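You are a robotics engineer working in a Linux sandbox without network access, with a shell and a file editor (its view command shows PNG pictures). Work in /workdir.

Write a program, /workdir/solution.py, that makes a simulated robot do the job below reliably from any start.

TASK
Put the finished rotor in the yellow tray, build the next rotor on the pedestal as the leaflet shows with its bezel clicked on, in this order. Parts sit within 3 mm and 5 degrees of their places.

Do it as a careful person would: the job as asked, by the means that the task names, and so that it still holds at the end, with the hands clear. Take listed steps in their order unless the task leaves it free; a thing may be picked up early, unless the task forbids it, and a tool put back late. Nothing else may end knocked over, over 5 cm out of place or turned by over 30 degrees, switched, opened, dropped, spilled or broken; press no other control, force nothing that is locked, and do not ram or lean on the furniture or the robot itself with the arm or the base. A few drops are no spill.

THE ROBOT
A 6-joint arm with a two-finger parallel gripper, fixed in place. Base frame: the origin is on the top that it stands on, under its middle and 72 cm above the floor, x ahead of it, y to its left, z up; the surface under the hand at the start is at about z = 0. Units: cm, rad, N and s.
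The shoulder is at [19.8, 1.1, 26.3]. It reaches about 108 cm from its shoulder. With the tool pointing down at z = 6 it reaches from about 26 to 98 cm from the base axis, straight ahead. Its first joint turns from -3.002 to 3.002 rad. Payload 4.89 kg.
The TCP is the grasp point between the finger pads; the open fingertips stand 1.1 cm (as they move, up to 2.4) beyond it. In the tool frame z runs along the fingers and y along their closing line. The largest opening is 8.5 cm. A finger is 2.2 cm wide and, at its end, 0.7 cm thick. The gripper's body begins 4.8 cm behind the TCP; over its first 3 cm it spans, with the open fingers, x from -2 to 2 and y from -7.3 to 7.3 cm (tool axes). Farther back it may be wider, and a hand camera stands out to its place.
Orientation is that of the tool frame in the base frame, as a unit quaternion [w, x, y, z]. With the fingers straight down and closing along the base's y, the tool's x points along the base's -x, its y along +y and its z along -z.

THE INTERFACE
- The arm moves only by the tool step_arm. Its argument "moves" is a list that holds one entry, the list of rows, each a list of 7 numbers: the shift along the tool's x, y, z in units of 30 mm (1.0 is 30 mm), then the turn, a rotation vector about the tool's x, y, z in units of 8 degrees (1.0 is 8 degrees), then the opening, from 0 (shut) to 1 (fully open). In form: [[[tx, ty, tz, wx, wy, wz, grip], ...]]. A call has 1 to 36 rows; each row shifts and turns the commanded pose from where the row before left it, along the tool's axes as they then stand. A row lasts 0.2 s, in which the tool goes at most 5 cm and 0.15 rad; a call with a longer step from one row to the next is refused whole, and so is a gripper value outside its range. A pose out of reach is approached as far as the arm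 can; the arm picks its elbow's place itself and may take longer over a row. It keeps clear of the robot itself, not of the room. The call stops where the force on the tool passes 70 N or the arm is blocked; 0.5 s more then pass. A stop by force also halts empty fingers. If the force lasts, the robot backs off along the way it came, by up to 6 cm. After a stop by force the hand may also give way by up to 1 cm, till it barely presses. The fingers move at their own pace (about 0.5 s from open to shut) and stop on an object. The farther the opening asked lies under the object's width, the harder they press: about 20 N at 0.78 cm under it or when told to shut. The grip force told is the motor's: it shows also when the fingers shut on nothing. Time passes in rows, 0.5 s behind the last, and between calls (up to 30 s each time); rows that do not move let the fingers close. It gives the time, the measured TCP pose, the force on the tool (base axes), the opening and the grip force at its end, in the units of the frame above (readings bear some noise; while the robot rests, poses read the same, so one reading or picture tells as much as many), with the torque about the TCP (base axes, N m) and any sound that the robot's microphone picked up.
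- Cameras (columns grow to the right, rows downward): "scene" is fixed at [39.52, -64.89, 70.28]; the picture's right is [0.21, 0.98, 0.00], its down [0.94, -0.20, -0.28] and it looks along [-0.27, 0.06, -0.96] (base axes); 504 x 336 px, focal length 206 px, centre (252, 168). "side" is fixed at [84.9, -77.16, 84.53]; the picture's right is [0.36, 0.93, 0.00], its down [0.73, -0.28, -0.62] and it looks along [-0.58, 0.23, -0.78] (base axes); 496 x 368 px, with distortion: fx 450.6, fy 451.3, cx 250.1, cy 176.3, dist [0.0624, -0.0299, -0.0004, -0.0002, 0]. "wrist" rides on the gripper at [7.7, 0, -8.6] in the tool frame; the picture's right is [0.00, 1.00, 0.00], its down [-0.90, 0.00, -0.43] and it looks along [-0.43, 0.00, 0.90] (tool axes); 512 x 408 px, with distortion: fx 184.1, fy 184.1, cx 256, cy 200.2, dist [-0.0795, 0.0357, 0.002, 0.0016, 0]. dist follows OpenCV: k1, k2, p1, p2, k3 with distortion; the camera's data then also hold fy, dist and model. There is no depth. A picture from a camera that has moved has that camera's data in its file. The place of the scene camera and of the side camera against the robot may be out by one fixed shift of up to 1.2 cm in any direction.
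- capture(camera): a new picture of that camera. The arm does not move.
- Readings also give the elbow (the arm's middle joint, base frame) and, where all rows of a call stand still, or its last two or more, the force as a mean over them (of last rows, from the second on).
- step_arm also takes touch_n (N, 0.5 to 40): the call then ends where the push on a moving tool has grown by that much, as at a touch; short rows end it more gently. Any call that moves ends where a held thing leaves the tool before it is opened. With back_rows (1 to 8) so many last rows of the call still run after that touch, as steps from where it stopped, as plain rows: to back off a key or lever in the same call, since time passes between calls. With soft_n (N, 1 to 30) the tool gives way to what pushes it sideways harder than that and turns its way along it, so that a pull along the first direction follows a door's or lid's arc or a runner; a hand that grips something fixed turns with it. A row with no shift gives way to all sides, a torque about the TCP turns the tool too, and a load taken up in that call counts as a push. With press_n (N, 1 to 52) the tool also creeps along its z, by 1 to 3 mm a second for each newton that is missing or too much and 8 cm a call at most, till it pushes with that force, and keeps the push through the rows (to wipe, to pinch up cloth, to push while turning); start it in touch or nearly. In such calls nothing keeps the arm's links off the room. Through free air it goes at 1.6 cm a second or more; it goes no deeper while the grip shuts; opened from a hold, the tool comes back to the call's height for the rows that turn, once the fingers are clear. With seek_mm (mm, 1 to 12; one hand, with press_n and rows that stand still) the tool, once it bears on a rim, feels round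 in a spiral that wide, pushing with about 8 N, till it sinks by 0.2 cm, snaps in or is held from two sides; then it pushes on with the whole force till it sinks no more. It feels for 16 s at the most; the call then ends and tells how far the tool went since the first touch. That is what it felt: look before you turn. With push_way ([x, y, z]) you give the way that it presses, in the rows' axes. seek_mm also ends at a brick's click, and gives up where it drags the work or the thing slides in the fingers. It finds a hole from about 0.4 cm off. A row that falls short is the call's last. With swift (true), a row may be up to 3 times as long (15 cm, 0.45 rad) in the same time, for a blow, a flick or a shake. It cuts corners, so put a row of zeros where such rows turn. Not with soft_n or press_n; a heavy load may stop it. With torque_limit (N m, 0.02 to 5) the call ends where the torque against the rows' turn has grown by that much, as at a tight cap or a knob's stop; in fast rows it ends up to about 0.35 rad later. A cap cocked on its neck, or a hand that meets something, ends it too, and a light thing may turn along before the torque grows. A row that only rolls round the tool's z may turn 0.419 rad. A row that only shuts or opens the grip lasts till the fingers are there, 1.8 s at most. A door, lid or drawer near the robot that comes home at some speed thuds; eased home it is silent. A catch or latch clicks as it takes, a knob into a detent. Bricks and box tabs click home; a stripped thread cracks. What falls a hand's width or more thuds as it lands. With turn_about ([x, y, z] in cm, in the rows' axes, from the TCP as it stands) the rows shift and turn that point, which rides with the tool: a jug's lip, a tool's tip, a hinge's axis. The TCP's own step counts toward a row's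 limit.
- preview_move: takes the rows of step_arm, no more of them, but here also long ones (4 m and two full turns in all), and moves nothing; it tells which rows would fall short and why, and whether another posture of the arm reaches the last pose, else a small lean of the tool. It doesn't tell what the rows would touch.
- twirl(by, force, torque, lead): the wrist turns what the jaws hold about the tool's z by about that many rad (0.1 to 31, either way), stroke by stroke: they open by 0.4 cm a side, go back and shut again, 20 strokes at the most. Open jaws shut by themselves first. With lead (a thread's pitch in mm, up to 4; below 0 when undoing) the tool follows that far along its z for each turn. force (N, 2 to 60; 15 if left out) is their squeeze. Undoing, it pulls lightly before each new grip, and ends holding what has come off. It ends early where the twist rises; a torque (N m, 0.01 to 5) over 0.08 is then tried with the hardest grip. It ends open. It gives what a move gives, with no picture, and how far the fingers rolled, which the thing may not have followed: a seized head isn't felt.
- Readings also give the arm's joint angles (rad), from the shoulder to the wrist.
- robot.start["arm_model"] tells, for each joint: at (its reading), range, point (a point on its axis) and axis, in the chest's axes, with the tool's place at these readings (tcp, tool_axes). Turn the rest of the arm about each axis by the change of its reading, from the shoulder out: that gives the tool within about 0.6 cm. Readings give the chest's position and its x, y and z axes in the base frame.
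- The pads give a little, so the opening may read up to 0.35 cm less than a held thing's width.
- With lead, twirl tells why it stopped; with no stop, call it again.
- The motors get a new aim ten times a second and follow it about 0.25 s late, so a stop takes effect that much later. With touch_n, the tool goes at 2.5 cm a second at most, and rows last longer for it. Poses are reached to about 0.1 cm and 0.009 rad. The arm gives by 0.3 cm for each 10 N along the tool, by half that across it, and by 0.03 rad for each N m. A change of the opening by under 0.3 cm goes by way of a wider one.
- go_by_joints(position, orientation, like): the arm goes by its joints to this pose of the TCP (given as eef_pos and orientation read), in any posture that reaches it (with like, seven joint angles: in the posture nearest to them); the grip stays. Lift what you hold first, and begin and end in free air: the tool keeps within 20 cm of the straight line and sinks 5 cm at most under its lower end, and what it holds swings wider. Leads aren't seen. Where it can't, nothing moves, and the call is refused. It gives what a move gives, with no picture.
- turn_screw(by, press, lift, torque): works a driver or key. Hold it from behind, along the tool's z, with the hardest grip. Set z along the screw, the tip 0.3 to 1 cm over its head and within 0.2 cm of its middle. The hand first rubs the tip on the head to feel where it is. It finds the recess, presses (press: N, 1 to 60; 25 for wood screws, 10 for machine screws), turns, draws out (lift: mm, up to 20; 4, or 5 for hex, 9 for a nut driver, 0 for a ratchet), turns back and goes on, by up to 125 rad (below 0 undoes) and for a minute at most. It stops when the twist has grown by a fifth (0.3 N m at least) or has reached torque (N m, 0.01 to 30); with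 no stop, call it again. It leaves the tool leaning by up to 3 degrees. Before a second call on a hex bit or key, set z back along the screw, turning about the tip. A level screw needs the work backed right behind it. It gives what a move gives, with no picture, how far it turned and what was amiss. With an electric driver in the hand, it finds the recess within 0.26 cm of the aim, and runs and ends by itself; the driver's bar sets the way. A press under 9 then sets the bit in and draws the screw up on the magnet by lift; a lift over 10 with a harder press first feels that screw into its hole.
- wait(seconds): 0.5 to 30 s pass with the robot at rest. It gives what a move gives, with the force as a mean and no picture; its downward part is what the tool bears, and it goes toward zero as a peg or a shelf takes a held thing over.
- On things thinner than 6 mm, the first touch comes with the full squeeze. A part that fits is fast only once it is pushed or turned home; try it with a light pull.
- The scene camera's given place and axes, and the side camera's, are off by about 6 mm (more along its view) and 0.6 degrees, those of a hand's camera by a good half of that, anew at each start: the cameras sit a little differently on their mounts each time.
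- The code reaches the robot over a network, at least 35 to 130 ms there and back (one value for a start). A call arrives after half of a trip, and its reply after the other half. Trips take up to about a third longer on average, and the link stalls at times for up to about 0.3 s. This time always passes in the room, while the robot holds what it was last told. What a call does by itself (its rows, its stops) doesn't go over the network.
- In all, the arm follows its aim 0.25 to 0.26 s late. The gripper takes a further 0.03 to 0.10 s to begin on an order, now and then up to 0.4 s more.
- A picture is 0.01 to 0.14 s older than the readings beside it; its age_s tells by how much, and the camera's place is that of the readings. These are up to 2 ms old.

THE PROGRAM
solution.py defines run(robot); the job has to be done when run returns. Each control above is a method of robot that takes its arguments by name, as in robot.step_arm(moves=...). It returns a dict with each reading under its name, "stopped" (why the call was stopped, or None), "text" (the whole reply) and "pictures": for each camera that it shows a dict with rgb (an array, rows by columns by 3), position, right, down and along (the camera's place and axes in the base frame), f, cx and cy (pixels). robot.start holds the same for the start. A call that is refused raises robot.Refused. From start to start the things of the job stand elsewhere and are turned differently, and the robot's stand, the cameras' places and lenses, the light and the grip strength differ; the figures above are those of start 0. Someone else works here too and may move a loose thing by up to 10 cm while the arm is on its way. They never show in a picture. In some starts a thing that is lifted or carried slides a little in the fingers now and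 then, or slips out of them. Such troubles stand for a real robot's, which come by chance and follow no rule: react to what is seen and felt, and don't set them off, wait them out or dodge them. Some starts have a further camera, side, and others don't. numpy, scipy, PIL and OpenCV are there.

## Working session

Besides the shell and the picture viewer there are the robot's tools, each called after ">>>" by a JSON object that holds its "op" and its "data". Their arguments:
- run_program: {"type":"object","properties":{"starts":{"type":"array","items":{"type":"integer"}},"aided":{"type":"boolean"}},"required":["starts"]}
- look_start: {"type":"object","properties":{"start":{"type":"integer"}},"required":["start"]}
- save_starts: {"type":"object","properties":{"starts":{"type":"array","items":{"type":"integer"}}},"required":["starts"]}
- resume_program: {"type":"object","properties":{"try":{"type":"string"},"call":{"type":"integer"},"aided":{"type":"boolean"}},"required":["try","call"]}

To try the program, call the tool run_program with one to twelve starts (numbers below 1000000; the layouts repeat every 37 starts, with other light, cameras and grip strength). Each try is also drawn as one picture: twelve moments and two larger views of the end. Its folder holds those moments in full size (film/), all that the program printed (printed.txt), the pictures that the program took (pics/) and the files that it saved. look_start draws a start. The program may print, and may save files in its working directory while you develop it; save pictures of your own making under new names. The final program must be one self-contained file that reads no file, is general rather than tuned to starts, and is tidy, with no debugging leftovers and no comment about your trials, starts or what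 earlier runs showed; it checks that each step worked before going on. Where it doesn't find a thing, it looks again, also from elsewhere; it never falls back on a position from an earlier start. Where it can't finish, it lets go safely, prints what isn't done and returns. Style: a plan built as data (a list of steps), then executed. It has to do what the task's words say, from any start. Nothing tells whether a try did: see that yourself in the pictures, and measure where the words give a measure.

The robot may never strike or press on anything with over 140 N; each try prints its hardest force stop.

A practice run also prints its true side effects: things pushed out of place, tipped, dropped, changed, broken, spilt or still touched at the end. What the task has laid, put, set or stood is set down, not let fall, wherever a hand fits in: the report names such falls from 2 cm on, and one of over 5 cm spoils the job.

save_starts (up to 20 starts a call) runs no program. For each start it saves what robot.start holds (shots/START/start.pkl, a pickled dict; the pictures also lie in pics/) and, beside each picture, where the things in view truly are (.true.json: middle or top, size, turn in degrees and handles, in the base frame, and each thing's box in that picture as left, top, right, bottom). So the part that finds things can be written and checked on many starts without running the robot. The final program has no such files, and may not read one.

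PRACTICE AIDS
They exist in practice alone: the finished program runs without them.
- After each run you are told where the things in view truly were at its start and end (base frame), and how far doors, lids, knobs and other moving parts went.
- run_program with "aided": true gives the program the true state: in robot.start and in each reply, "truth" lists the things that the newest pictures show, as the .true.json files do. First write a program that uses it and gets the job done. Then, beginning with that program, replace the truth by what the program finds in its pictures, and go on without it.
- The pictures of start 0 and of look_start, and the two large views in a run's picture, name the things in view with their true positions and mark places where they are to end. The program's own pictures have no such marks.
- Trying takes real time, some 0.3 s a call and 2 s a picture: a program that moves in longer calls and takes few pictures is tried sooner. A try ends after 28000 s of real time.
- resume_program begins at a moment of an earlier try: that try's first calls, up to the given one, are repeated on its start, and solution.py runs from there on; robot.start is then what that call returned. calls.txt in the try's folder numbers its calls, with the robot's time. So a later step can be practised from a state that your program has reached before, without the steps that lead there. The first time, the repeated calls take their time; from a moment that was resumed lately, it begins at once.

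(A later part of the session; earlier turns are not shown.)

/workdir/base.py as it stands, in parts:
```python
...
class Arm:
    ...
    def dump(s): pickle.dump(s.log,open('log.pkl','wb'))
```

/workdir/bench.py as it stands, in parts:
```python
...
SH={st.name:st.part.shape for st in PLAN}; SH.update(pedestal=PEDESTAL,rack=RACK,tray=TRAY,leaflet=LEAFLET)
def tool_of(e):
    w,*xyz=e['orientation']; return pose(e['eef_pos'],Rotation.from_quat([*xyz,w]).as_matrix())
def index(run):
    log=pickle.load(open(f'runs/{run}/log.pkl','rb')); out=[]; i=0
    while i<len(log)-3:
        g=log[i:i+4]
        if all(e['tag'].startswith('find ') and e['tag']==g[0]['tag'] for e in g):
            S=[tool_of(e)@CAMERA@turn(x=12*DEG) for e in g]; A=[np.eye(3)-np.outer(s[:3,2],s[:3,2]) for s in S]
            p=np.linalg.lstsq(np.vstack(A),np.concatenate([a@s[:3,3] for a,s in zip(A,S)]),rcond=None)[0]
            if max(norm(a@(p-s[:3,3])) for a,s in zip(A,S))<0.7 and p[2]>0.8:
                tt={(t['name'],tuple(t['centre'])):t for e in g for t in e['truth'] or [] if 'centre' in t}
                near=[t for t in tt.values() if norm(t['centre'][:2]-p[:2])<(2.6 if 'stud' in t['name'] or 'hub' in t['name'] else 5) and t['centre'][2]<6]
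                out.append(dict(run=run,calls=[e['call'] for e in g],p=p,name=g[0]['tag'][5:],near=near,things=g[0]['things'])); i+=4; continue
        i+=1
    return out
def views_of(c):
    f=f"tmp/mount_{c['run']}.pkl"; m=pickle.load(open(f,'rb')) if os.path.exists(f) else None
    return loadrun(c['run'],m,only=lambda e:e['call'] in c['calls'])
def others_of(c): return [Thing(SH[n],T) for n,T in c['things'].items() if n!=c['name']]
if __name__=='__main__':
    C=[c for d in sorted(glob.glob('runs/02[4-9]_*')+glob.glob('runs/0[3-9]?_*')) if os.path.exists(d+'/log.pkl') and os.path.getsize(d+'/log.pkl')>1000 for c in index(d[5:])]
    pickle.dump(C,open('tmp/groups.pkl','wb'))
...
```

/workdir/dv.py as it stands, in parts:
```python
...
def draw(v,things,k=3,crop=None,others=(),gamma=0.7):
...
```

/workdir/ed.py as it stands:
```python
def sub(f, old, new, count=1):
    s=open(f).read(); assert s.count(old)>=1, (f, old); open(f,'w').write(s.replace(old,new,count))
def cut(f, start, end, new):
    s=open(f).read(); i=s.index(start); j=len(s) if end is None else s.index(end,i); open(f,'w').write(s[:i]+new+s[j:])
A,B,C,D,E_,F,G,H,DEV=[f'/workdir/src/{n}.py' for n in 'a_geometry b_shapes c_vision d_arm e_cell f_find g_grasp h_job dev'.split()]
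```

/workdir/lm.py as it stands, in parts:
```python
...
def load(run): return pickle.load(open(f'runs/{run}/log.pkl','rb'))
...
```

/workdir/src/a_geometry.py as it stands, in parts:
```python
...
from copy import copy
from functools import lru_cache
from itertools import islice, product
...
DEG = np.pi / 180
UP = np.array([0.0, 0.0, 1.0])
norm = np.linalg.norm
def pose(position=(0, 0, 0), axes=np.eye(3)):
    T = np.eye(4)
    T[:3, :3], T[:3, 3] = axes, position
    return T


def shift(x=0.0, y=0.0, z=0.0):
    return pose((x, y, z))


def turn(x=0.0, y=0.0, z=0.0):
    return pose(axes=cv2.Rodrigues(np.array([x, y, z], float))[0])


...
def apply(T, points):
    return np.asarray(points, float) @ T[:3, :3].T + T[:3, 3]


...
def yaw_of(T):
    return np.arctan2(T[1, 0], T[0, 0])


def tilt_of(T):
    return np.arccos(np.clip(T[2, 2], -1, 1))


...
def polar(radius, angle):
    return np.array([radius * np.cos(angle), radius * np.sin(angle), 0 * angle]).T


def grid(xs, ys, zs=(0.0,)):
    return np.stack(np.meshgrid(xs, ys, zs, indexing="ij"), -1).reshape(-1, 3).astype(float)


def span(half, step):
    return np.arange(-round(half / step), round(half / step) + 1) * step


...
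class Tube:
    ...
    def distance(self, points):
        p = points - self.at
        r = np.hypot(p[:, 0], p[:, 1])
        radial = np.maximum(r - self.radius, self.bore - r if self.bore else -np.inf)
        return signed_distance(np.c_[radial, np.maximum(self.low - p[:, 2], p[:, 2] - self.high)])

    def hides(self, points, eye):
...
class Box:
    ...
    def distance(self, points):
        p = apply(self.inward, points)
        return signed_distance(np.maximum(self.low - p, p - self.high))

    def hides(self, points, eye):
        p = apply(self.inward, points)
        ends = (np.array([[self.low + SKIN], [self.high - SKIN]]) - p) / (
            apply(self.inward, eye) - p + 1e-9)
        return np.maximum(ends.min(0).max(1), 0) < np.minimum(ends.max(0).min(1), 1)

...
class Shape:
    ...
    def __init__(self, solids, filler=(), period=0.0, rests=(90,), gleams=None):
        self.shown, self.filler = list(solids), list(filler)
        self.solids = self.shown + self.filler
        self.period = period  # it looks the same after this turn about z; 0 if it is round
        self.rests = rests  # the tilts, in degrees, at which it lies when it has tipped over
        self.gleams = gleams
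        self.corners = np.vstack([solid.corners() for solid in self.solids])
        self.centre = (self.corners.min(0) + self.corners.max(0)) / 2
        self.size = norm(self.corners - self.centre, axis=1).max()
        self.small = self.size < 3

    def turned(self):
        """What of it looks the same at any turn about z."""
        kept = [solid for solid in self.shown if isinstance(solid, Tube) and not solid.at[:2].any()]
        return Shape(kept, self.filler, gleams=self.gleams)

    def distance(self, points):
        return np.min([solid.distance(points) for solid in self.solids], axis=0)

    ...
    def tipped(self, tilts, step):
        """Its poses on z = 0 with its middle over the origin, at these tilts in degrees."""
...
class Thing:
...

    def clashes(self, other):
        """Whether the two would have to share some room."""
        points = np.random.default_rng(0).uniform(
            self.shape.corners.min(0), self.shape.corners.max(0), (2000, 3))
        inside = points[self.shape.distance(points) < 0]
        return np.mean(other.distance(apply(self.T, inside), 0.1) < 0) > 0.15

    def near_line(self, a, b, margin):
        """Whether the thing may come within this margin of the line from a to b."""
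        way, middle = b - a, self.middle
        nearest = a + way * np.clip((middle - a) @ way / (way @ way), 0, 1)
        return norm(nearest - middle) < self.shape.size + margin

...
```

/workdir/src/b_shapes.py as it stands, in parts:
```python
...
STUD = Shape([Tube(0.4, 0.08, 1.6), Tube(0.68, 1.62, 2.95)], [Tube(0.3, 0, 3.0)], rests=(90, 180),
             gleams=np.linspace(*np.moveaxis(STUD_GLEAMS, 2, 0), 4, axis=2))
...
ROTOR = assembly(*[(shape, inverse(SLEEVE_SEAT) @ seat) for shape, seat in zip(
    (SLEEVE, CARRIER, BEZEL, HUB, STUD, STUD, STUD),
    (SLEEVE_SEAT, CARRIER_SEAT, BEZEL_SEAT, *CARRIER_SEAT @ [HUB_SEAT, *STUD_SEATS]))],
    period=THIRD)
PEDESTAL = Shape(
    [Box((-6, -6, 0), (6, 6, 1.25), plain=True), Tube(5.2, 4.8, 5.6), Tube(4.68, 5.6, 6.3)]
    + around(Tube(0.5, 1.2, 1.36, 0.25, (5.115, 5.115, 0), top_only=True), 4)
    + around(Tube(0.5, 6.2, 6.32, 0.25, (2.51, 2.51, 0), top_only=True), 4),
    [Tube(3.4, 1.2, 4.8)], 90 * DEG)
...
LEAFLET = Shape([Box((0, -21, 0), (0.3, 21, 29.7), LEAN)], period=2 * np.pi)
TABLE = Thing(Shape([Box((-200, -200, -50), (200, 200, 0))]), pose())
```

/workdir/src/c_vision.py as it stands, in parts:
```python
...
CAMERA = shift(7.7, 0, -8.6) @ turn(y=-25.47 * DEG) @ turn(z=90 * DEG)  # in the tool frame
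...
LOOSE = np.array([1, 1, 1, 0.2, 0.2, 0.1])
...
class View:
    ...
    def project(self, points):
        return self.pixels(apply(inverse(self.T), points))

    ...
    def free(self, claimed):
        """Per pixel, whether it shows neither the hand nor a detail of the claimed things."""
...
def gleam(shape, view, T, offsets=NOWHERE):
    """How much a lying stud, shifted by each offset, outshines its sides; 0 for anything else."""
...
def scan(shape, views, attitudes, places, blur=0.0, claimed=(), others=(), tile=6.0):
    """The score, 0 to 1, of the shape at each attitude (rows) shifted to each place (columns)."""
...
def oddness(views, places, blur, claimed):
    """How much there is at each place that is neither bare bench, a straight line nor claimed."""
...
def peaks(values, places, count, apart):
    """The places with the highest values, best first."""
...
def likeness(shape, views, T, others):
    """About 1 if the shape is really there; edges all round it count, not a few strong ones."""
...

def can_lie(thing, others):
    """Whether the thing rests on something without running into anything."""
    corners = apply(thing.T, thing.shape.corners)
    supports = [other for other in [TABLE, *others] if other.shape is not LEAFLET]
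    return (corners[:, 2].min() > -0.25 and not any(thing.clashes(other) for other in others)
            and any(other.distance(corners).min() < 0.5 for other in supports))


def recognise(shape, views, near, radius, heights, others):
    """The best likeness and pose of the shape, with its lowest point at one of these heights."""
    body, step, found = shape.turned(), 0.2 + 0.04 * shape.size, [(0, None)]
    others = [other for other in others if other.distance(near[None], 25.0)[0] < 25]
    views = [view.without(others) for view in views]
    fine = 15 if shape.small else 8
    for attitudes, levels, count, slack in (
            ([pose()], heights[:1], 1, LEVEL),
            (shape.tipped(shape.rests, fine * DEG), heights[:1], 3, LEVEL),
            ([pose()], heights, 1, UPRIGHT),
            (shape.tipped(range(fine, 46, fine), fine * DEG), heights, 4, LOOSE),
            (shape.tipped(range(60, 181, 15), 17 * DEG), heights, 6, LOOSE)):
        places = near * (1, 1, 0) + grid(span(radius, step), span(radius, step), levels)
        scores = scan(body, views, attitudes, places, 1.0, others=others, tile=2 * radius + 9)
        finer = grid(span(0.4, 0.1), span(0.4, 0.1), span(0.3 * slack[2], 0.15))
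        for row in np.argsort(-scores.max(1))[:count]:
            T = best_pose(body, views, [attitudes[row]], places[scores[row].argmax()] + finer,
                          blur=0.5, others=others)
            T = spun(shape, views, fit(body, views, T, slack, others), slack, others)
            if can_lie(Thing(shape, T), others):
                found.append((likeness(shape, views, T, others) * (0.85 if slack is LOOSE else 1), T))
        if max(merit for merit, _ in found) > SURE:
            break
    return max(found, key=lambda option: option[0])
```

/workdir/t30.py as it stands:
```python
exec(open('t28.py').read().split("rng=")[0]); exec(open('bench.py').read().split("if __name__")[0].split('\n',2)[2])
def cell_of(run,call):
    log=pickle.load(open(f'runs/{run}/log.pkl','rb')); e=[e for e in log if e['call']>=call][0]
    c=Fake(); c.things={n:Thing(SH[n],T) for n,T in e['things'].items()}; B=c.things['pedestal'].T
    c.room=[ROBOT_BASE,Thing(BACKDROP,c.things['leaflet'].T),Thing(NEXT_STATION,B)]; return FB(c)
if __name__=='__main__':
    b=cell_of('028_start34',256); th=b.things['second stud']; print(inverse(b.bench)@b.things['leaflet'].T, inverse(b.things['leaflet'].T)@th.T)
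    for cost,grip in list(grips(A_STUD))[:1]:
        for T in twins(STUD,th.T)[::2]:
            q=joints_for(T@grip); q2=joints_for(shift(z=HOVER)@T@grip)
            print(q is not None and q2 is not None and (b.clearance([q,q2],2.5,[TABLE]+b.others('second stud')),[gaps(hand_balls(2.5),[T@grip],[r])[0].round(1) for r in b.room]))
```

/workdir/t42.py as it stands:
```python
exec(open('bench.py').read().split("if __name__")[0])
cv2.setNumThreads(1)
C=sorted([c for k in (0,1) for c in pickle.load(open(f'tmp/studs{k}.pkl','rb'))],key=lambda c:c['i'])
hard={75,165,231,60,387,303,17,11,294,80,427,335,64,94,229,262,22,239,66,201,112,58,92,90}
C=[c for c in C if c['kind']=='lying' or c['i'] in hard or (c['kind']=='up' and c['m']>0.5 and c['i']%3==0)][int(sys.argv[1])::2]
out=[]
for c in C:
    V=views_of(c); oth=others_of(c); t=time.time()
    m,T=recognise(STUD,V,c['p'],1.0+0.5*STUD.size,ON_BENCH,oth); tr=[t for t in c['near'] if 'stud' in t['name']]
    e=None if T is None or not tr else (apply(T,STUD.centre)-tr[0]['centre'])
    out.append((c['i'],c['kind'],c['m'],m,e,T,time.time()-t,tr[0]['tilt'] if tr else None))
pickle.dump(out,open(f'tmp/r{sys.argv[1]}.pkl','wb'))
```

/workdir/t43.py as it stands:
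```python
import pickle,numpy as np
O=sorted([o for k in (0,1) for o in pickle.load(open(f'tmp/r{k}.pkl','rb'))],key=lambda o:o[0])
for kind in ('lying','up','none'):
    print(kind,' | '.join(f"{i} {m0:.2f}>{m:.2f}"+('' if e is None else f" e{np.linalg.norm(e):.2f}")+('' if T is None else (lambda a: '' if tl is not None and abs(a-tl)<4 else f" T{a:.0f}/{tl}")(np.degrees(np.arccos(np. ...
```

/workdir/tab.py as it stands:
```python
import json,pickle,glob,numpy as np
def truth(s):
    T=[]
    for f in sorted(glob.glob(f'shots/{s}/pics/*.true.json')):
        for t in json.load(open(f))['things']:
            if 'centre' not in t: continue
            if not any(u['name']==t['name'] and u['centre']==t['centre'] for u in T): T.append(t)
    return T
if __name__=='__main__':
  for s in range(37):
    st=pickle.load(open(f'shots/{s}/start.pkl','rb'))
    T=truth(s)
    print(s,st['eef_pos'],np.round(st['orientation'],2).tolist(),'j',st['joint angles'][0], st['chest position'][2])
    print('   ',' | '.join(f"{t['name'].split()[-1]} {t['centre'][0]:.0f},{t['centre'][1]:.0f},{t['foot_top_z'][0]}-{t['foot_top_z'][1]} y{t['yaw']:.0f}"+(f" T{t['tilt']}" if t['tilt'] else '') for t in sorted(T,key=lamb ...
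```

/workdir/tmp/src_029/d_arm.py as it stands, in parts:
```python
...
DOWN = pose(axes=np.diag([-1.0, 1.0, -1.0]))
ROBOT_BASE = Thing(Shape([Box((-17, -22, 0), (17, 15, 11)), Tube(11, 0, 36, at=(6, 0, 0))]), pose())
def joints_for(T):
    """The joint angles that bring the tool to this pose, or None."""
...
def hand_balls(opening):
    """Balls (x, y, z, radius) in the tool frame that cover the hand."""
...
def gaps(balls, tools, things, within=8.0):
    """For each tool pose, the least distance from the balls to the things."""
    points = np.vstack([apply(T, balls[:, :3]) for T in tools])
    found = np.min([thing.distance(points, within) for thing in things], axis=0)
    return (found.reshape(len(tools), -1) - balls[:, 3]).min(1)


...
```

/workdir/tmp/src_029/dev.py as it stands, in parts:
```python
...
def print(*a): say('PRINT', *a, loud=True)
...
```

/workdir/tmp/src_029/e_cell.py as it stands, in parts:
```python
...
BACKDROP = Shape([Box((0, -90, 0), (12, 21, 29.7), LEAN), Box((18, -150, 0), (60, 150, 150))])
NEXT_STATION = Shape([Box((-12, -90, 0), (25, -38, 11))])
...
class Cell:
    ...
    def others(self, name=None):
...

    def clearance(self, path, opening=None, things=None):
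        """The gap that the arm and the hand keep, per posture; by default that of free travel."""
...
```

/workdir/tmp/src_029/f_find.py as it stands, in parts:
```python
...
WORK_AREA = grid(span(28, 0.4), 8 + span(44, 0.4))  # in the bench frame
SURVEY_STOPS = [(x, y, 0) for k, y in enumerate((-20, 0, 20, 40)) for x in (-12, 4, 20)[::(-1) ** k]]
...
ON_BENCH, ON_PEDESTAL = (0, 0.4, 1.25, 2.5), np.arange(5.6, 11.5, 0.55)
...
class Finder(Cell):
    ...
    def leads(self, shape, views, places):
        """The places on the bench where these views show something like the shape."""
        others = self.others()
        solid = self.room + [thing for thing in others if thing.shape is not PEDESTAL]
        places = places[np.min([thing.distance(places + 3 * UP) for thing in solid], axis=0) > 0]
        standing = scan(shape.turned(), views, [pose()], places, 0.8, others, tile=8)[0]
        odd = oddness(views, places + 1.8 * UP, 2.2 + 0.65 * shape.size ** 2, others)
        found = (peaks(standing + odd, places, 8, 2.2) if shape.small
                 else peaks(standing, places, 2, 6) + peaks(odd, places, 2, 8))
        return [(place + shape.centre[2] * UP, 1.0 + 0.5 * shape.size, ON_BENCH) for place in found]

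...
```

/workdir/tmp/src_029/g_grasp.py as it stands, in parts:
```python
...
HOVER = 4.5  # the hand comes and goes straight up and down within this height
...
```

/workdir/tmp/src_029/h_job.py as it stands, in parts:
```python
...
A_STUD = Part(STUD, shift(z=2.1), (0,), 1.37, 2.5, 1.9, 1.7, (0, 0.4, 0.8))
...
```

```bash
cd /workdir && cat > t44.py <<'EOF'
exec(open('bench.py').read().split("if __name__")[0])
C={c['i']:c for k in (0,1) for c in pickle.load(open(f'tmp/studs{k}.pkl','rb'))}
c=C[136]; V=views_of(c); oth=others_of(c); print(list(c['things']),c['near'])
_c=can_lie
def can_lie(th,o):
    r=_c(th,o); print(r,th.middle,round(tilt_of(th.T)/DEG),round(likeness(STUD,V,th.T,o),2),[n for n,T in c['things'].items() if th.clashes(Thing(SH[n],T))]); return r
m,T=recognise(STUD,V,c['p'],1.8,ON_BENCH,oth)
cv2.imwrite('tmp/a.png',np.hstack([draw(v,[(STUD,T)],k=3,crop=40,others=oth,gamma=0.8) for v in V]))
EOF
python3 t44.py
```

```text
['pedestal', 'leaflet', 'rack', 'tray', 'bezel', 'hub', 'second stud', 'third stud', 'finished rotor', 'sleeve', 'carrier'] [{'name': 'drive stud', 'centre': [73.4, -1.6, 0.7], 'size': [1.4, 1.4, 3.0], 'yaw': 89.0, 'tilt': 90, 'foot_top_z': [-0.1, 1.5]}]
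True [72.684 -2.065  1.5  ] 0 -0.06 []
True [73.366 -1.538  0.68 ] 90 0.31 []
True [73.424 -1.313  0.68 ] 90 0.1 []
True [73.305 -1.877  0.68 ] 90 0.22 []
True [71.456 -2.108  1.655] 0 0.02 []
True [72.479 -1.904  1.264] 32 0.09 []
True [73.457 -2.616  1.733] 45 0.07 []
True [72.757 -1.941  1.605] 33 0.62 []
True [72.857 -2.082  1.261] 26 -0.22 []
True [73.367 -1.562  0.746] 93 0.29 []
False [73.046 -2.113  0.942] 143 0.39 []
False [72.516 -2.144  1.245] 151 0.33 []
True [73.209 -1.402  0.818] 97 0.36 []
False [73.343 -1.919  1.99 ] 88 -0.17 []
True [73.597 -1.532  0.913] 63 0.23 []
```

View /workdir/tmp/a.png

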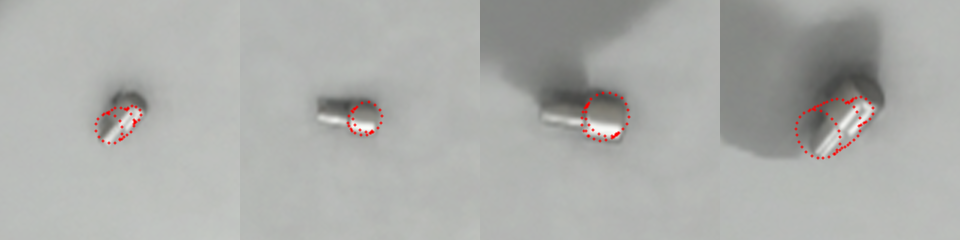

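```bash
cd /workdir && cat > e1.py <<'EOF'
from ed import *
sub(A,'''        self.small = self.size < 3

''','''        self.small = self.size < 3

    @cached_property
    def bulk(self):
        """Points spread evenly through the solids."""
        points = np.random.default_rng(0).uniform(self.corners.min(0), self.corners.max(0), (3000, 3))
        return points[self.distance(points) < 0]

''')
sub(A,'from functools import lru_cache','from functools import cached_property, lru_cache')
cut(A,'    def clashes(self, other):','    def near_line','')
cut(C,'def can_lie(thing, others):','def recognise(','''def plausibility(shape, T, others):
    """0 if the shape would run into something or float, 0.5 if it would topple, else 1."""
    bulk, corners = apply(T, shape.bulk), apply(T, shape.corners)
    if corners[:, 2].min() < -0.25 or any(np.mean(other.distance(bulk, 0.1) < 0) > 0.15 for other in others):
        return 0
    points = np.vstack([bulk, corners])
    borne = np.any([other.distance(points, 0.5) < 0.45 for other in [TABLE, *others]
                    if other.shape is not LEAFLET], axis=0)
    if not borne.any():
        return 0
    spread = (points[borne] - bulk.mean(0)) @ polar(1, np.arange(12) * 30 * DEG).T
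    return 1 if spread.max(0).min() > -0.15 else 0.5


''')
sub(C,'''            if can_lie(Thing(shape, T), others):
                found.append((likeness(shape, views, T, others) * (0.85 if slack is LOOSE else 1), T))
''','''            prior = plausibility(shape, T, others) * (0.85 if slack is LOOSE else 1)
            if prior:
                found.append((prior * likeness(shape, views, T, others), T))
''')
EOF
python3 e1.py; export OMP_NUM_THREADS=1 OPENBLAS_NUM_THREADS=1; time (python3 t42.py 0 & python3 t42.py 1; wait); python3 t43.py | sed -E 's/[0-9]\.[0-9]+>//g'
```

```text
lying 28 1.24 e0.06 | 40 1.29 e0.03 | 41 1.42 e0.03 | 57 0.71 e0.05 | 74 0.84 e0.11 | 84 0.52 e0.07 T111/116 | 102 0.58 e0.05 | 103 0.74 e0.05 | 127 1.27 e0.07 | 128 1.21 e0.07 | 129 1.27 e0.07 | 130 1.19 e0.06 | 136 0.31 e0.07 | 139 0.72 e0.04 | 144 0.96 e0.08 | 146 1.05 e0.10 | 154 1.15 e0.07 | 155 1.67 e0.06 | 156 1.12 e0.07 | 162 0.97 e0.04 | 166 0.94 e0.03 | 171 0.98 e0.05 | 177 0.97 e0.07 | 178 0.65 e0.09 | 179 0.77 e0.04 | 199 0.80 e0.06 | 202 0.82 e0.08 | 214 0.98 e0.08 | 220 1.06 e0.06 | 233 0.59 e0.07 | 234 0.74 e0.08 | 241 0.78 e0.06 | 242 0.72 e0.02 | 288 0.58 e0.10 | 289 0.63 e0.05 | 293 0.52 e0.09 | 305 0.87 e0.07 | 308 0.99 e0.12 | 323 0.75 e0.12 | 324 0.69 e0.10 | 327 0.47 e0.06 | 332 0.48 e0.16 | 333 0.76 e0.13 | 349 0.70 e0.09 | 352 1.07 e0.09 | 357 0.77 e0.17 | 358 0.58 e0.08 | 366 1.35 e0.04 | 367 1.48 e0.05 | 369 1.35 e0.03 | 370 1.40 e0.04 | 371 0.98 e0.04 | 374 1.09 e0.05 | 382 0.84 e0.04 | 383 0.84 e0.06 | 393 0.00 | 426 0.06 e3.03 T68/116 t 3.3
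up 0 1.74 e0.02 | 3 1.33 e0.08 | 21 1.88 e0.00 | 174 2.31 e0.06 | 252 1.03 e0.04 t 0.6
none 11 0.01 T43/None | 17 0.00 | 22 0.00 | 58 0.00 | 60 0.18 T134/None | 64 0.00 | 66 0.00 | 75 0.37 T90/None | 80 0.00 | 90 0.12 T143/None | 92 0.00 | 94 0.00 | 112 0.14 T90/None | 165 0.33 T133/None | 201 0.00 | 229 0.00 | 231 0.34 T88/None | 239 0.00 | 262 0.04 T180/None | 294 0.10 T28/None | 303 0.00 | 335 0.00 | 387 0.15 T154/None | 427 0.00 t 6.0
real	3m1.038s
user	5m22.958s
sys	0m0.480s
```

```bash
cd /workdir && cat > t45.py <<'EOF'
# index of survey groups (12 wide views or 4 views at 28 cm) in searches for studs
exec(open('bench.py').read().split("if __name__")[0])
out=[]
for d in sorted(glob.glob('runs/02[4-9]_*')+glob.glob('runs/0[3-9]?_*')):
    if not os.path.exists(d+'/log.pkl') or os.path.getsize(d+'/log.pkl')<1000: continue
    log=pickle.load(open(d+'/log.pkl','rb')); i=0
    def aim(e):
        S=tool_of(e)@CAMERA@turn(x=12*DEG); r=-S[2,3]/S[2,2]; return S[:3,3]+r*S[:3,2],r
    while i<len(log)-3:
        B=log[i]['things'].get('pedestal'); n=0
        if B is not None and log[i]['tag'].startswith('find '):
            if i+12<=len(log) and all(norm(aim(e)[0]-apply(B,s))<1 for e,s in zip(log[i:i+12],SURVEY_STOPS)): n=12
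            elif all(norm(aim(e)[0]-aim(log[i])[0])<0.6 and aim(e)[1]>27 for e in log[i:i+4]): n=4
        if not n: i+=1; continue
        g=log[i:i+n]; j=i+n
        while j<len(log) and log[j]['tag'].startswith('find ') and 'stud' not in log[j]['tag']: j+=1
        if j<len(log) and 'stud' in log[j]['tag'] and log[j]['tag'].startswith('find'):
            things=log[j]['things']; tt={tuple(t['centre']):t for e in g for t in e['truth'] or [] if t['name']=='drive stud' and 'centre' in t}
            known=[apply(T,STUD.centre) for k,T in things.items() if 'stud' in k]
            un=[t for t in tt.values() if t['centre'][2]<5 and all(norm(k-t['centre'])>1 for k in known) and norm((apply(things['finished rotor'],ROTOR.centre)-t['centre'])[:2])>4]
            out.append(dict(run=d[5:],calls=[e['call'] for e in g],things=things,name='',true=un,p=aim(g[0])[0],n=n))
        i+=n
pickle.dump(out,open('tmp/surveys.pkl','wb')); print(len(out),[(c['run'][2:].replace('_start','/'),c['n'],[t['tilt'] for t in c['true']]) for c in out])
EOF
python3 t45.py
```

```text
77 [('4/0', 12, [0, 0, 0]), ('4/12', 12, [0, 0, 0]), ('4/5', 4, []), ('4/5', 4, []), ('4/9', 12, [0, 0, 0]), ('4/9', 4, []), ('5/18', 12, [0, 90, 0]), ('5/18', 4, [0]), ('5/24', 12, [0, 0, 0]), ('5/24', 4, [90]), ('5/29', 12, [0, 0, 0]), ('5/5', 12, [0, 0, 0]), ('5/7', 12, [0, 0, 116]), ('5/7', 12, [116]), ('5/8', 12, [0, 0, 0]), ('5/9', 12, [0, 0, 0]), ('5/9', 4, [90]), ('5/9', 4, [90]), ('7/7', 12, [0, 0, 116]), ('7/7', 12, [116]), ('7/7', 12, [116]), ('7/7', 12, [116]), ('7/7', 12, [116]), ('7/7', 12, [116]), ('7/9', 12, [0, 0, 0]), ('8/1', 12, [0, 0, 0]), ('8/1', 4, [90]), ('8/1', 4, [90]), ('8/1', 4, [90]), ('8/1', 4, [0]), ('8/1', 4, [90]), ('8/1', 4, [90]), ('8/1', 4, [90]), ('8/1', 4, [0]), ('8/11', 12, [0, 31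, 0]), ('8/11', 4, [90]), ('8/11', 4, [0]), ('8/11', 4, [0]), ('8/2', 12, [0, 0, 0]), ('8/2', 4, [90]), ('8/2', 12, [90]), ('8/2', 4, [90]), ('8/2', 12, [90]), ('8/2', 4, [90]), ('8/2', 4, [90]), ('8/2', 12, [90]), ('8/2', 12, [90]), ('8/34', 12, [0, 0, 0]), ('8/34', 4, [0]), ('8/34', 4, [0]), ('8/34', 4, [0]), ('8/34', 4, [0]), ('8/34', 4, [0]), ('8/34', 12, [0]), ('8/34', 4, [0]), ('8/34', 4, [0]), ('8/34', 12, [0]), ('8/34', 12, [0]), ('8/5', 12, [0, 0, 0]), ('8/5', 4, [90]), ('8/5', 12, [90]), ('8/5', 12, [90]), ('8/5', 4, [90]), ('8/5', 12, [90]), ('8/5', 4, [90]), ('8/6', 12, [0, 0, 0]), ('8/6', 4, [90]), ('8/6', 4, [0]), ('8/6', 4, [90]), ('8/6', 4, [90]), ('8/6', 4, [0]), ('8/7', 12, [0, 0, 116]), ('8/7', 4, []), ('8/7', 12, []), ('8/7', 4, []), ('8/7', 12, []), ('8/7', 12, [])]
```

```bash
cd /workdir && cat > t46.py <<'EOF'
exec(open('bench.py').read().split("if __name__")[0])
cv2.setNumThreads(1)
C=[c for c in pickle.load(open('tmp/surveys.pkl','rb')) if c['true']]
seen=set(); C2=[]
for c in C:
    key=(c['run'],c['n'],str([t['centre'] for t in c['true']]))
    if key not in seen: seen.add(key); C2.append(c)
out=[]
for c in C2[int(sys.argv[1])::2]:
    V=views_of(c); others=others_of(c); B=c['things']['pedestal']; shape=STUD; t0=time.time()
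    places=apply(B,WORK_AREA) if c['n']==12 else c['p']*(1,1,0)+grid(span(18,0.4),span(18,0.4))
    room=[ROBOT_BASE,Thing(BACKDROP,c['things']['leaflet']),Thing(NEXT_STATION,B)]
    solid = room + [thing for thing in others if thing.shape is not PEDESTAL]
    places = places[np.min([thing.distance(places + 3 * UP) for thing in solid], axis=0) > 0]
    standing = scan(shape.turned(), V, [pose()], places, 0.8, others, tile=8)[0]
    odd = oddness(V, places + 1.8 * UP, 2.2 + 0.65 * shape.size ** 2, others); t1=time.time()
    rows=[]
    for p in peaks(standing+odd,places,30,2.2):
        k=norm(places-p,axis=1).argmin(); offs=grid(span(1.6,0.2),span(1.6,0.2))
        W=[v for v in V if (lambda u: (0<u).all() and u[0]<511 and u[1]<407 and v.free(())[int(u[1]),int(u[0])])(v.project(p+0.7*UP)) and not any(o.hides((p+0.8*UP)[None],v.T[:3,3])[0] for o in others if o.distance((p+0.8*UP)[None])[0]>0)]
        W=sorted(W,key=lambda v:norm(v.T[:3,3]-p))[:4]
        G=np.array([sum(gleam(STUD,v,shift(*p)@A,offs) for v in W)/(len(W)+0.5)+0*offs[:,0] for A in STUD.tipped([90],20*DEG)])
        q=p+offs[G.max(0).argmax()]
        tr=[t['tilt'] for t in c['true'] if norm(t['centre'][:2]-p[:2])<2.2]
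        rows.append((standing[k],odd[k],G.max(),tr[0] if tr else -1,len(W),*p,*q))
    out.append((c['run'],c['n'],[t['tilt'] for t in c['true']],np.array(rows),t1-t0,time.time()-t1))
pickle.dump(out,open(f'tmp/l{sys.argv[1]}.pkl','wb'))
EOF
cat > t47.py <<'EOF'
import pickle,numpy as np
np.set_printoptions(precision=2,suppress=True,linewidth=200)
for run,n,tl,R,t1,t2 in sorted([o for k in (0,1) for o in pickle.load(open(f'tmp/l{k}.pkl','rb'))],key=lambda o:o[0]):
    T=R[:,3]>=0; F=R[~T]; s=R[:,0]+R[:,1]; s2=s+0.4*R[:,2]; o=np.argsort(-s2)
    print(run[2:].replace('_start','/'),n,tl,'old',np.flatnonzero(T)[:4],'new',np.flatnonzero(T[o])[:4],' '.join(f"T{r[3]:.0f}:{r[0]:.2f},{r[1]:.2f},{r[2]:.2f}" for r in R[T][:3]),'F',F[:,:3].max(0))
print(t1,t2)
EOF
export OMP_NUM_THREADS=1 OPENBLAS_NUM_THREADS=1; time (python3 t46.py 0 & python3 t46.py 1; wait); python3 t47.py
```

```text
4/0 12 [0, 0, 0] old [ 0  1  2 10] new [ 0  1  2 20] T0:0.23,0.17,-0.02 T0:0.19,0.19,-0.03 T0:0.14,0.12,0.06 F [0.14 0.07 0.34]
4/12 12 [0, 0, 0] old [0 1 2] new [0 2 3] T0:0.19,0.17,-0.02 T0:0.15,0.18,-0.02 T0:0.21,0.11,0.03 F [0.12 0.07 0.64]
4/9 12 [0, 0, 0] old [0 1 2] new [1 2 3] T0:0.23,0.14,0.03 T0:0.18,0.18,-0.00 T0:0.16,0.18,-0.04 F [0.16 0.07 0.59]
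5/18 4 [0] old [0] new [0] T0:0.20,0.22,0.02 F [0.09 0.07 0.2 ]
5/18 12 [0, 90, 0] old [ 0  1  2 18] new [0 1 2 8] T0:0.18,0.20,-0.04 T0:0.18,0.15,0.01 T90:0.01,0.13,0.69 F [0.13 0.09 0.43]
5/24 4 [90] old [0 1] new [0 1] T90:0.04,0.10,0.60 T90:0.04,0.09,0.60 F [0.09 0.07 0.2 ]
5/24 12 [0, 0, 0] old [0 1 2] new [1 3 4] T0:0.17,0.20,-0.00 T0:0.12,0.18,-0.02 T0:0.14,0.16,-0.00 F [0.16 0.08 0.61]
5/29 12 [0, 0, 0] old [0 1 2] new [0 1 2] T0:0.26,0.15,-0.00 T0:0.20,0.16,-0.02 T0:0.16,0.15,-0.01 F [0.11 0.08 0.49]
5/5 12 [0, 0, 0] old [ 0  1  2 28] new [ 0  1  2 13] T0:0.18,0.18,0.05 T0:0.17,0.16,0.07 T0:0.14,0.16,-0.02 F [0.15 0.06 0.35]
5/7 12 [116] old [1] new [3] T116:0.00,0.17,0.24 F [0.21 0.08 0.44]
5/7 12 [0, 0, 116] old [0 1 2 4] new [0 1 2 6] T0:0.18,0.20,-0.03 T0:0.15,0.17,-0.02 T116:0.05,0.13,0.27 F [0.15 0.09 0.34]
5/8 12 [0, 0, 0] old [0 1 2] new [0 2 4] T0:0.20,0.20,-0.02 T0:0.18,0.17,0.08 T0:0.15,0.16,0.02 F [0.19 0.08 0.74]
5/9 12 [0, 0, 0] old [0 1 2] new [1 2 3] T0:0.21,0.19,-0.01 T0:0.17,0.17,-0.03 T0:0.15,0.15,0.05 F [0.19 0.06 0.61]
5/9 4 [90] old [ 0 16] new [0 5] T90:0.01,0.19,0.43 T90:0.01,0.04,0.43 F [0.12 0.11 0.51]
7/7 12 [0, 0, 116] old [ 0  1  2 14] new [0 1 4 7] T0:0.19,0.22,-0.03 T0:0.19,0.18,-0.03 T116:0.01,0.15,0.26 F [0.13 0.09 0.62]
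7/7 12 [116] old [1] new [0] T116:0.00,0.18,0.23 F [0.19 0.07 0.25]
7/9 12 [0, 0, 0] old [0 1 2] new [0 2 5] T0:0.20,0.19,0.06 T0:0.20,0.18,-0.04 T0:0.16,0.14,0.01 F [0.17 0.06 0.63]
8/1 4 [90] old [0 2] new [0 1] T90:-0.01,0.22,0.60 T90:0.01,0.10,0.79 F [0.09 0.05 0.39]
8/1 4 [90] old [0 2] new [0 1] T90:0.05,0.10,0.44 T90:0.01,0.04,0.44 F [0.1  0.02 0.19]
8/1 4 [90] old [0 1] new [0 5] T90:0.03,0.10,0.58 T90:0.02,0.09,0.03 F [0.08 0.05 0.43]
8/1 4 [90] old [0 4] new [0 1] T90:0.02,0.10,0.31 T90:-0.00,0.06,0.31 F [0.07 0.07 0.17]
8/1 12 [0, 0, 0] old [0 1 2] new [0 1 2] T0:0.27,0.20,0.04 T0:0.24,0.17,0.13 T0:0.15,0.19,0.00 F [0.13 0.07 0.61]
8/1 4 [90] old [0 3] new [0 1] T90:0.04,0.12,0.58 T90:0.00,0.05,0.58 F [0.09 0.04 0.28]
8/1 4 [0] old [0 2] new [0 8] T0:0.18,0.22,0.04 T0:0.01,0.06,0.04 F [0.08 0.06 0.29]
8/1 4 [90] old [ 0 25] new [ 0 16] T90:0.08,0.11,0.60 T90:0.03,0.01,0.08 F [0.16 0.06 0.37]
8/1 4 [0] old [0] new [0] T0:0.21,0.23,0.01 F [0.09 0.09 0.43]
8/11 12 [0, 31, 0] old [0 1 2] new [0 1 7] T0:0.27,0.17,-0.01 T0:0.24,0.19,0.02 T31:0.07,0.06,0.04 F [0.11 0.05 0.33]
8/11 4 [0] old [0 2] new [0 8] T0:0.25,0.25,0.03 T0:0.02,0.07,0.03 F [0.07 0.13 0.36]
8/11 4 [90] old [0] new [0] T90:0.01,0.20,0.64 F [0.08 0.03 0.29]
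8/11 4 [0] old [0 4] new [0 9] T0:0.28,0.23,0.01 T0:0.02,0.04,0.02 F [0.06 0.17 0.34]
8/2 12 [0, 0, 0] old [0 1 2] new [1 2 3] T0:0.16,0.17,-0.02 T0:0.15,0.16,-0.03 T0:0.18,0.08,0.03 F [0.16 0.06 0.64]
8/2 12 [90] old [1 9] new [ 2 11] T90:0.06,0.08,0.19 T90:0.02,0.07,0.09 F [0.19 0.07 0.39]
8/2 12 [90] old [1 7] new [0 1] T90:0.02,0.10,0.49 T90:0.05,0.03,0.71 F [0.19 0.07 0.34]
8/2 4 [90] old [ 0  3 15] new [0 1 2] T90:-0.02,0.14,0.35 T90:0.02,0.06,0.25 T90:0.01,0.02,0.35 F [0.13 0.02 0.31]
8/2 4 [90] old [0 9] new [0 1] T90:0.16,0.12,0.42 T90:0.02,0.05,0.70 F [0.11 0.05 0.45]
8/34 4 [0] old [0] new [0] T0:0.21,0.23,0.01 F [0.06 0.08 0.27]
8/34 12 [0, 0, 0] old [0 1 2] new [0 1 2] T0:0.21,0.21,0.02 T0:0.19,0.19,-0.02 T0:0.24,0.13,0.02 F [0.12 0.07 0.26]
8/34 12 [0] old [0] new [0] T0:0.21,0.21,-0.02 F [0.12 0.06 0.33]
8/5 12 [0, 0, 0] old [ 0  1  2 17] new [ 0  1  2 13] T0:0.15,0.19,0.04 T0:0.16,0.16,0.07 T0:0.14,0.16,-0.02 F [0.1  0.07 0.36]
8/5 12 [90] old [1 5] new [0 2] T90:0.04,0.10,0.44 T90:0.07,0.03,0.44 F [0.14 0.07 0.4 ]
8/5 4 [90] old [0 3] new [0 7] T90:0.05,0.10,0.41 T90:0.10,0.01,0.10 F [0.11 0.06 0.44]
8/6 4 [90] old [0 1] new [0 1] T90:0.04,0.12,0.53 T90:0.04,0.10,0.53 F [0.12 0.05 0.32]
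8/6 4 [90] old [0 5] new [0 1] T90:0.03,0.12,0.67 T90:0.03,0.08,0.67 F [0.13 0.03 0.35]
8/6 4 [0] old [0] new [0] T0:0.28,0.23,-0.03 F [0.06 0.05 0.26]
8/6 12 [0, 0, 0] old [0 1 2] new [0 1 2] T0:0.23,0.18,0.01 T0:0.22,0.17,0.03 T0:0.15,0.17,0.05 F [0.11 0.07 0.3 ]
8/6 4 [0] old [ 0 13] new [ 0 22] T0:0.26,0.22,0.02 T0:0.02,0.02,-0.01 F [0.13 0.02 0.27]
8/6 4 [90] old [ 0  4 25] new [0 1 5] T90:0.05,0.08,0.31 T90:0.02,0.03,0.31 T90:0.02,0.00,0.31 F [0.06 0.03 0.33]
8/7 12 [0, 0, 116] old [ 0  1  2 12] new [ 0  1  2 16] T0:0.18,0.21,-0.02 T0:0.18,0.17,-0.02 T116:0.07,0.12,0.27 F [0.13 0.09 0.5 ]
1.3954479694366455 1.9337968826293945
real	1m8.852s
user	2m14.286s
sys	0m0.271s
```

```bash
cd /workdir && python3 - <<'EOF'
from ed import *
sub(F,'peaks(standing + odd, places, 8, 2.2)','peaks(standing + 2 * odd, places, 8, 2.2)')
EOF
cat t16.py | head -40; python3 t30.py; python3 - <<'EOF'
exec(open('/workdir/t30.py').read().split("if __name__=='__main__':\n    b=")[0])
b=cell_of('028_start34',256); th=b.things['second stud']; print(th.T[:3,3], b.bench[:3,3], yaw_of(b.bench)/DEG)
EOF
```

```text
exec(open('dv.py').read())
from tab import truth
class Fake(Cell):
    def __init__(s):
        s.things={}; s.arm=namedtuple('A','opening load')(0,None)
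def layout(s):
    TT=truth(s); g=lambda n:[t for t in TT if n in t['name']]
    rot=g('rotor')[0]; B=shift(*rot['centre'][:2])@turn(z=(rot['yaw']+90)*DEG)
    c=Fake(); L=B@shift(22,2)
    if g('leaflet'):
        lf=min(g('leaflet'),key=lambda t:norm(t['centre'][:2]-apply(B,(31,2,0))[:2]))
        if norm(lf['centre'][:2]-apply(B,(31,2,0))[:2])<15: L=shift(*lf['centre'][:2])@turn(z=(lf['yaw']+90)*DEG)@shift(-9.5)
    c.room=[ROBOT_BASE,Thing(BACKDROP,L),Thing(NEXT_STATION,B)]
    c.things={'pedestal':Thing(PEDESTAL,B),'finished rotor':Thing(ROTOR,B@SLEEVE_SEAT),'leaflet':Thing(LEAFLET,L),'rack':Thing(RACK,B@shift(14,15))}
    if g('tray'): tr=g('tray')[0]; c.things['tray']=Thing(TRAY,shift(*tr['centre'][:2])@turn(z=tr['yaw']*DEG))
    else: c.things['tray']=Thing(TRAY,B@shift(-4,17))
    for n,sh in (('sleeve',SLEEVE),('carrier',CARRIER),('bezel',BEZEL),('hub',HUB),('stud',STUD)):
        for i,t in enumerate(g(n)):
            nm=n if n!='stud' else ('first','second','third')[i]+' stud'
            c.things[nm]=Thing(sh,shift(*t['centre'])@turn(z=(t['yaw']+90*(n=='carrier'))*DEG)@turn(y=t['tilt']*DEG)@shift(*-sh.centre))
    return c
if __name__=='__main__':
  for s in map(int,sys.argv[1:]):
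    c=layout(s); out=[]
    for st in PLAN:
        seat=c.things[st.onto].T@st.seat if st.onto in c.things else None
        if st.name in c.things and seat is not None:
            t=time.time()
            try:
                g=plan_grasp(c,st.name,st.part,seat)
                out.append(f"{st.name[:3]} c{g.cost:.1f} p{tilt_of(g.pick@g.grip@DOWN)/DEG:.0f}/{tilt_of(g.seat@g.grip@DOWN)/DEG:.0f} s{g.short} t{time.time()-t:.0f}")
            except AttributeError: out.append(f"{st.name[:3]} FAIL t{time.time()-t:.0f}")
        if seat is not None: c.things[st.name]=Thing(st.part.shape,seat)
    print(s,' | '.join(out),flush=True)
[[ 0.999 -0.051  0.    20.85 ]
 [ 0.051  0.999  0.     7.335]
 [ 0.     0.     1.     0.   ]
 [ 0.     0.     0.     1.   ]] [[ 0.049 -0.999  0.     4.996]
 [ 0.999  0.049  0.    25.948]
 [ 0.     0.     1.     0.   ]
 [ 0.     0.     0.     1.   ]]
False
False
False
False
False
False
False
False
False
False
False
False
[ 92.495 -51.339   0.   ] [ 59.001 -26.808   0.   ] -90.02305185133139
```

```bash
cd /workdir && cat > t48.py <<'EOF'
exec(open('/workdir/t30.py').read().split("if __name__=='__main__':\n    b=")[0])
b=cell_of('028_start34',256); th=b.things['second stud']; R=[]
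names=['base','backdrop','next','table']+[n for n in b.things if n!='second stud']; obs=b.room+[TABLE]+b.others('second stud'); balls=hand_balls(2.5)
for roll in (0,-15,15):
  R=[]
  for pitch in span(80,5):
    grip=A_STUD.grip@turn(x=roll*DEG)@turn(y=pitch*DEG)@DOWN@shift(0.3*np.sign(pitch),0,-2.41+0.2)
    for yaw in range(0,360,5):
        T=th.T@turn(z=yaw*DEG)@grip; qs=[joints_for(shift(z=z)@T) for z in (0,HOVER)]
        if all(q is not None for q in qs):
            g=[gaps(balls,[T],[o])[0] for o in obs]; k=int(np.argmin(g)); bi=(obs[k].distance(apply(T,balls[:,:3]))-balls[:,3]).argmin()
            R.append((round(b.clearance(qs,2.5,obs[3:]).min(),2),pitch,yaw,names[k],round(g[k],2),balls[bi].round(1).tolist(),qs[1].round(2).tolist()))
  print(roll); [print(r) for r in sorted(R)[::-1][:4]]
print({n:(t.middle-th.middle).round(1) for n,t in b.things.items() if norm(t.middle-th.middle)<22})
EOF
python3 t48.py
```

```text
0
(np.float64(0.2), np.int64(50), 100, 'backdrop', np.float64(0.2), [0.6, 3.6, -2.6, 0.9], [-0.52, 1.5, 0.37, 2.52, 2.2, -2.48])
(np.float64(0.2), np.int64(-50), 280, 'backdrop', np.float64(0.2), [-0.6, -3.6, -2.6, 0.9], [-0.52, 1.5, 0.37, 2.52, 2.2, 0.66])
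(np.float64(0.16), np.int64(45), 100, 'backdrop', np.float64(0.16), [0.6, 3.6, -2.6, 0.9], [-0.53, 1.48, 0.35, 2.4, 2.14, -2.45])
(np.float64(0.16), np.int64(-45), 280, 'backdrop', np.float64(0.16), [-0.6, -3.6, -2.6, 0.9], [-0.53, 1.48, 0.35, 2.4, 2.14, 0.69])
-15
(np.float64(0.68), np.int64(-15), 5, 'backdrop', np.float64(0.68), [8.2, 0.0, -10.5, 2.3], [-0.67, 1.44, 0.24, 2.05, 1.58, -0.79])
(np.float64(0.27), np.int64(45), 85, 'backdrop', np.float64(0.27), [0.6, 3.6, -2.6, 0.9], [-0.52, 1.49, 0.36, 2.44, 2.17, -2.09])
(np.float64(0.26), np.int64(-45), 295, 'backdrop', np.float64(0.26), [0.6, -3.6, -2.6, 0.9], [-0.52, 1.49, 0.36, 2.46, 2.16, 0.31])
(np.float64(0.2), np.int64(-40), 300, 'backdrop', np.float64(0.2), [0.6, -3.6, -2.6, 0.9], [-0.54, 1.45, 0.39, 2.4, 2.08, 0.26])
15
(np.float64(0.86), np.int64(15), 185, 'backdrop', np.float64(0.86), [0.0, 2.2, -7.0, 2.1], [-0.67, 1.44, 0.24, 2.05, 1.58, 2.35])
(np.float64(0.6), np.int64(15), 190, 'backdrop', np.float64(0.6), [0.0, 0.5, -11.0, 4.0], [-0.67, 1.43, 0.26, 2.06, 1.54, 2.26])
(np.float64(0.27), np.int64(-45), 265, 'backdrop', np.float64(0.27), [-0.6, -3.6, -2.6, 0.9], [-0.52, 1.49, 0.36, 2.44, 2.17, 1.05])
(np.float64(0.26), np.int64(45), 115, 'backdrop', np.float64(0.26), [-0.6, 3.6, -2.6, 0.9], [-0.52, 1.49, 0.36, 2.46, 2.16, -2.83])
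{'rack': array([-18.5,  10.5,  -0.3]), 'second stud': array([0., 0., 0.]), 'third stud': array([-10.3,  13.2,   0. ])}
```

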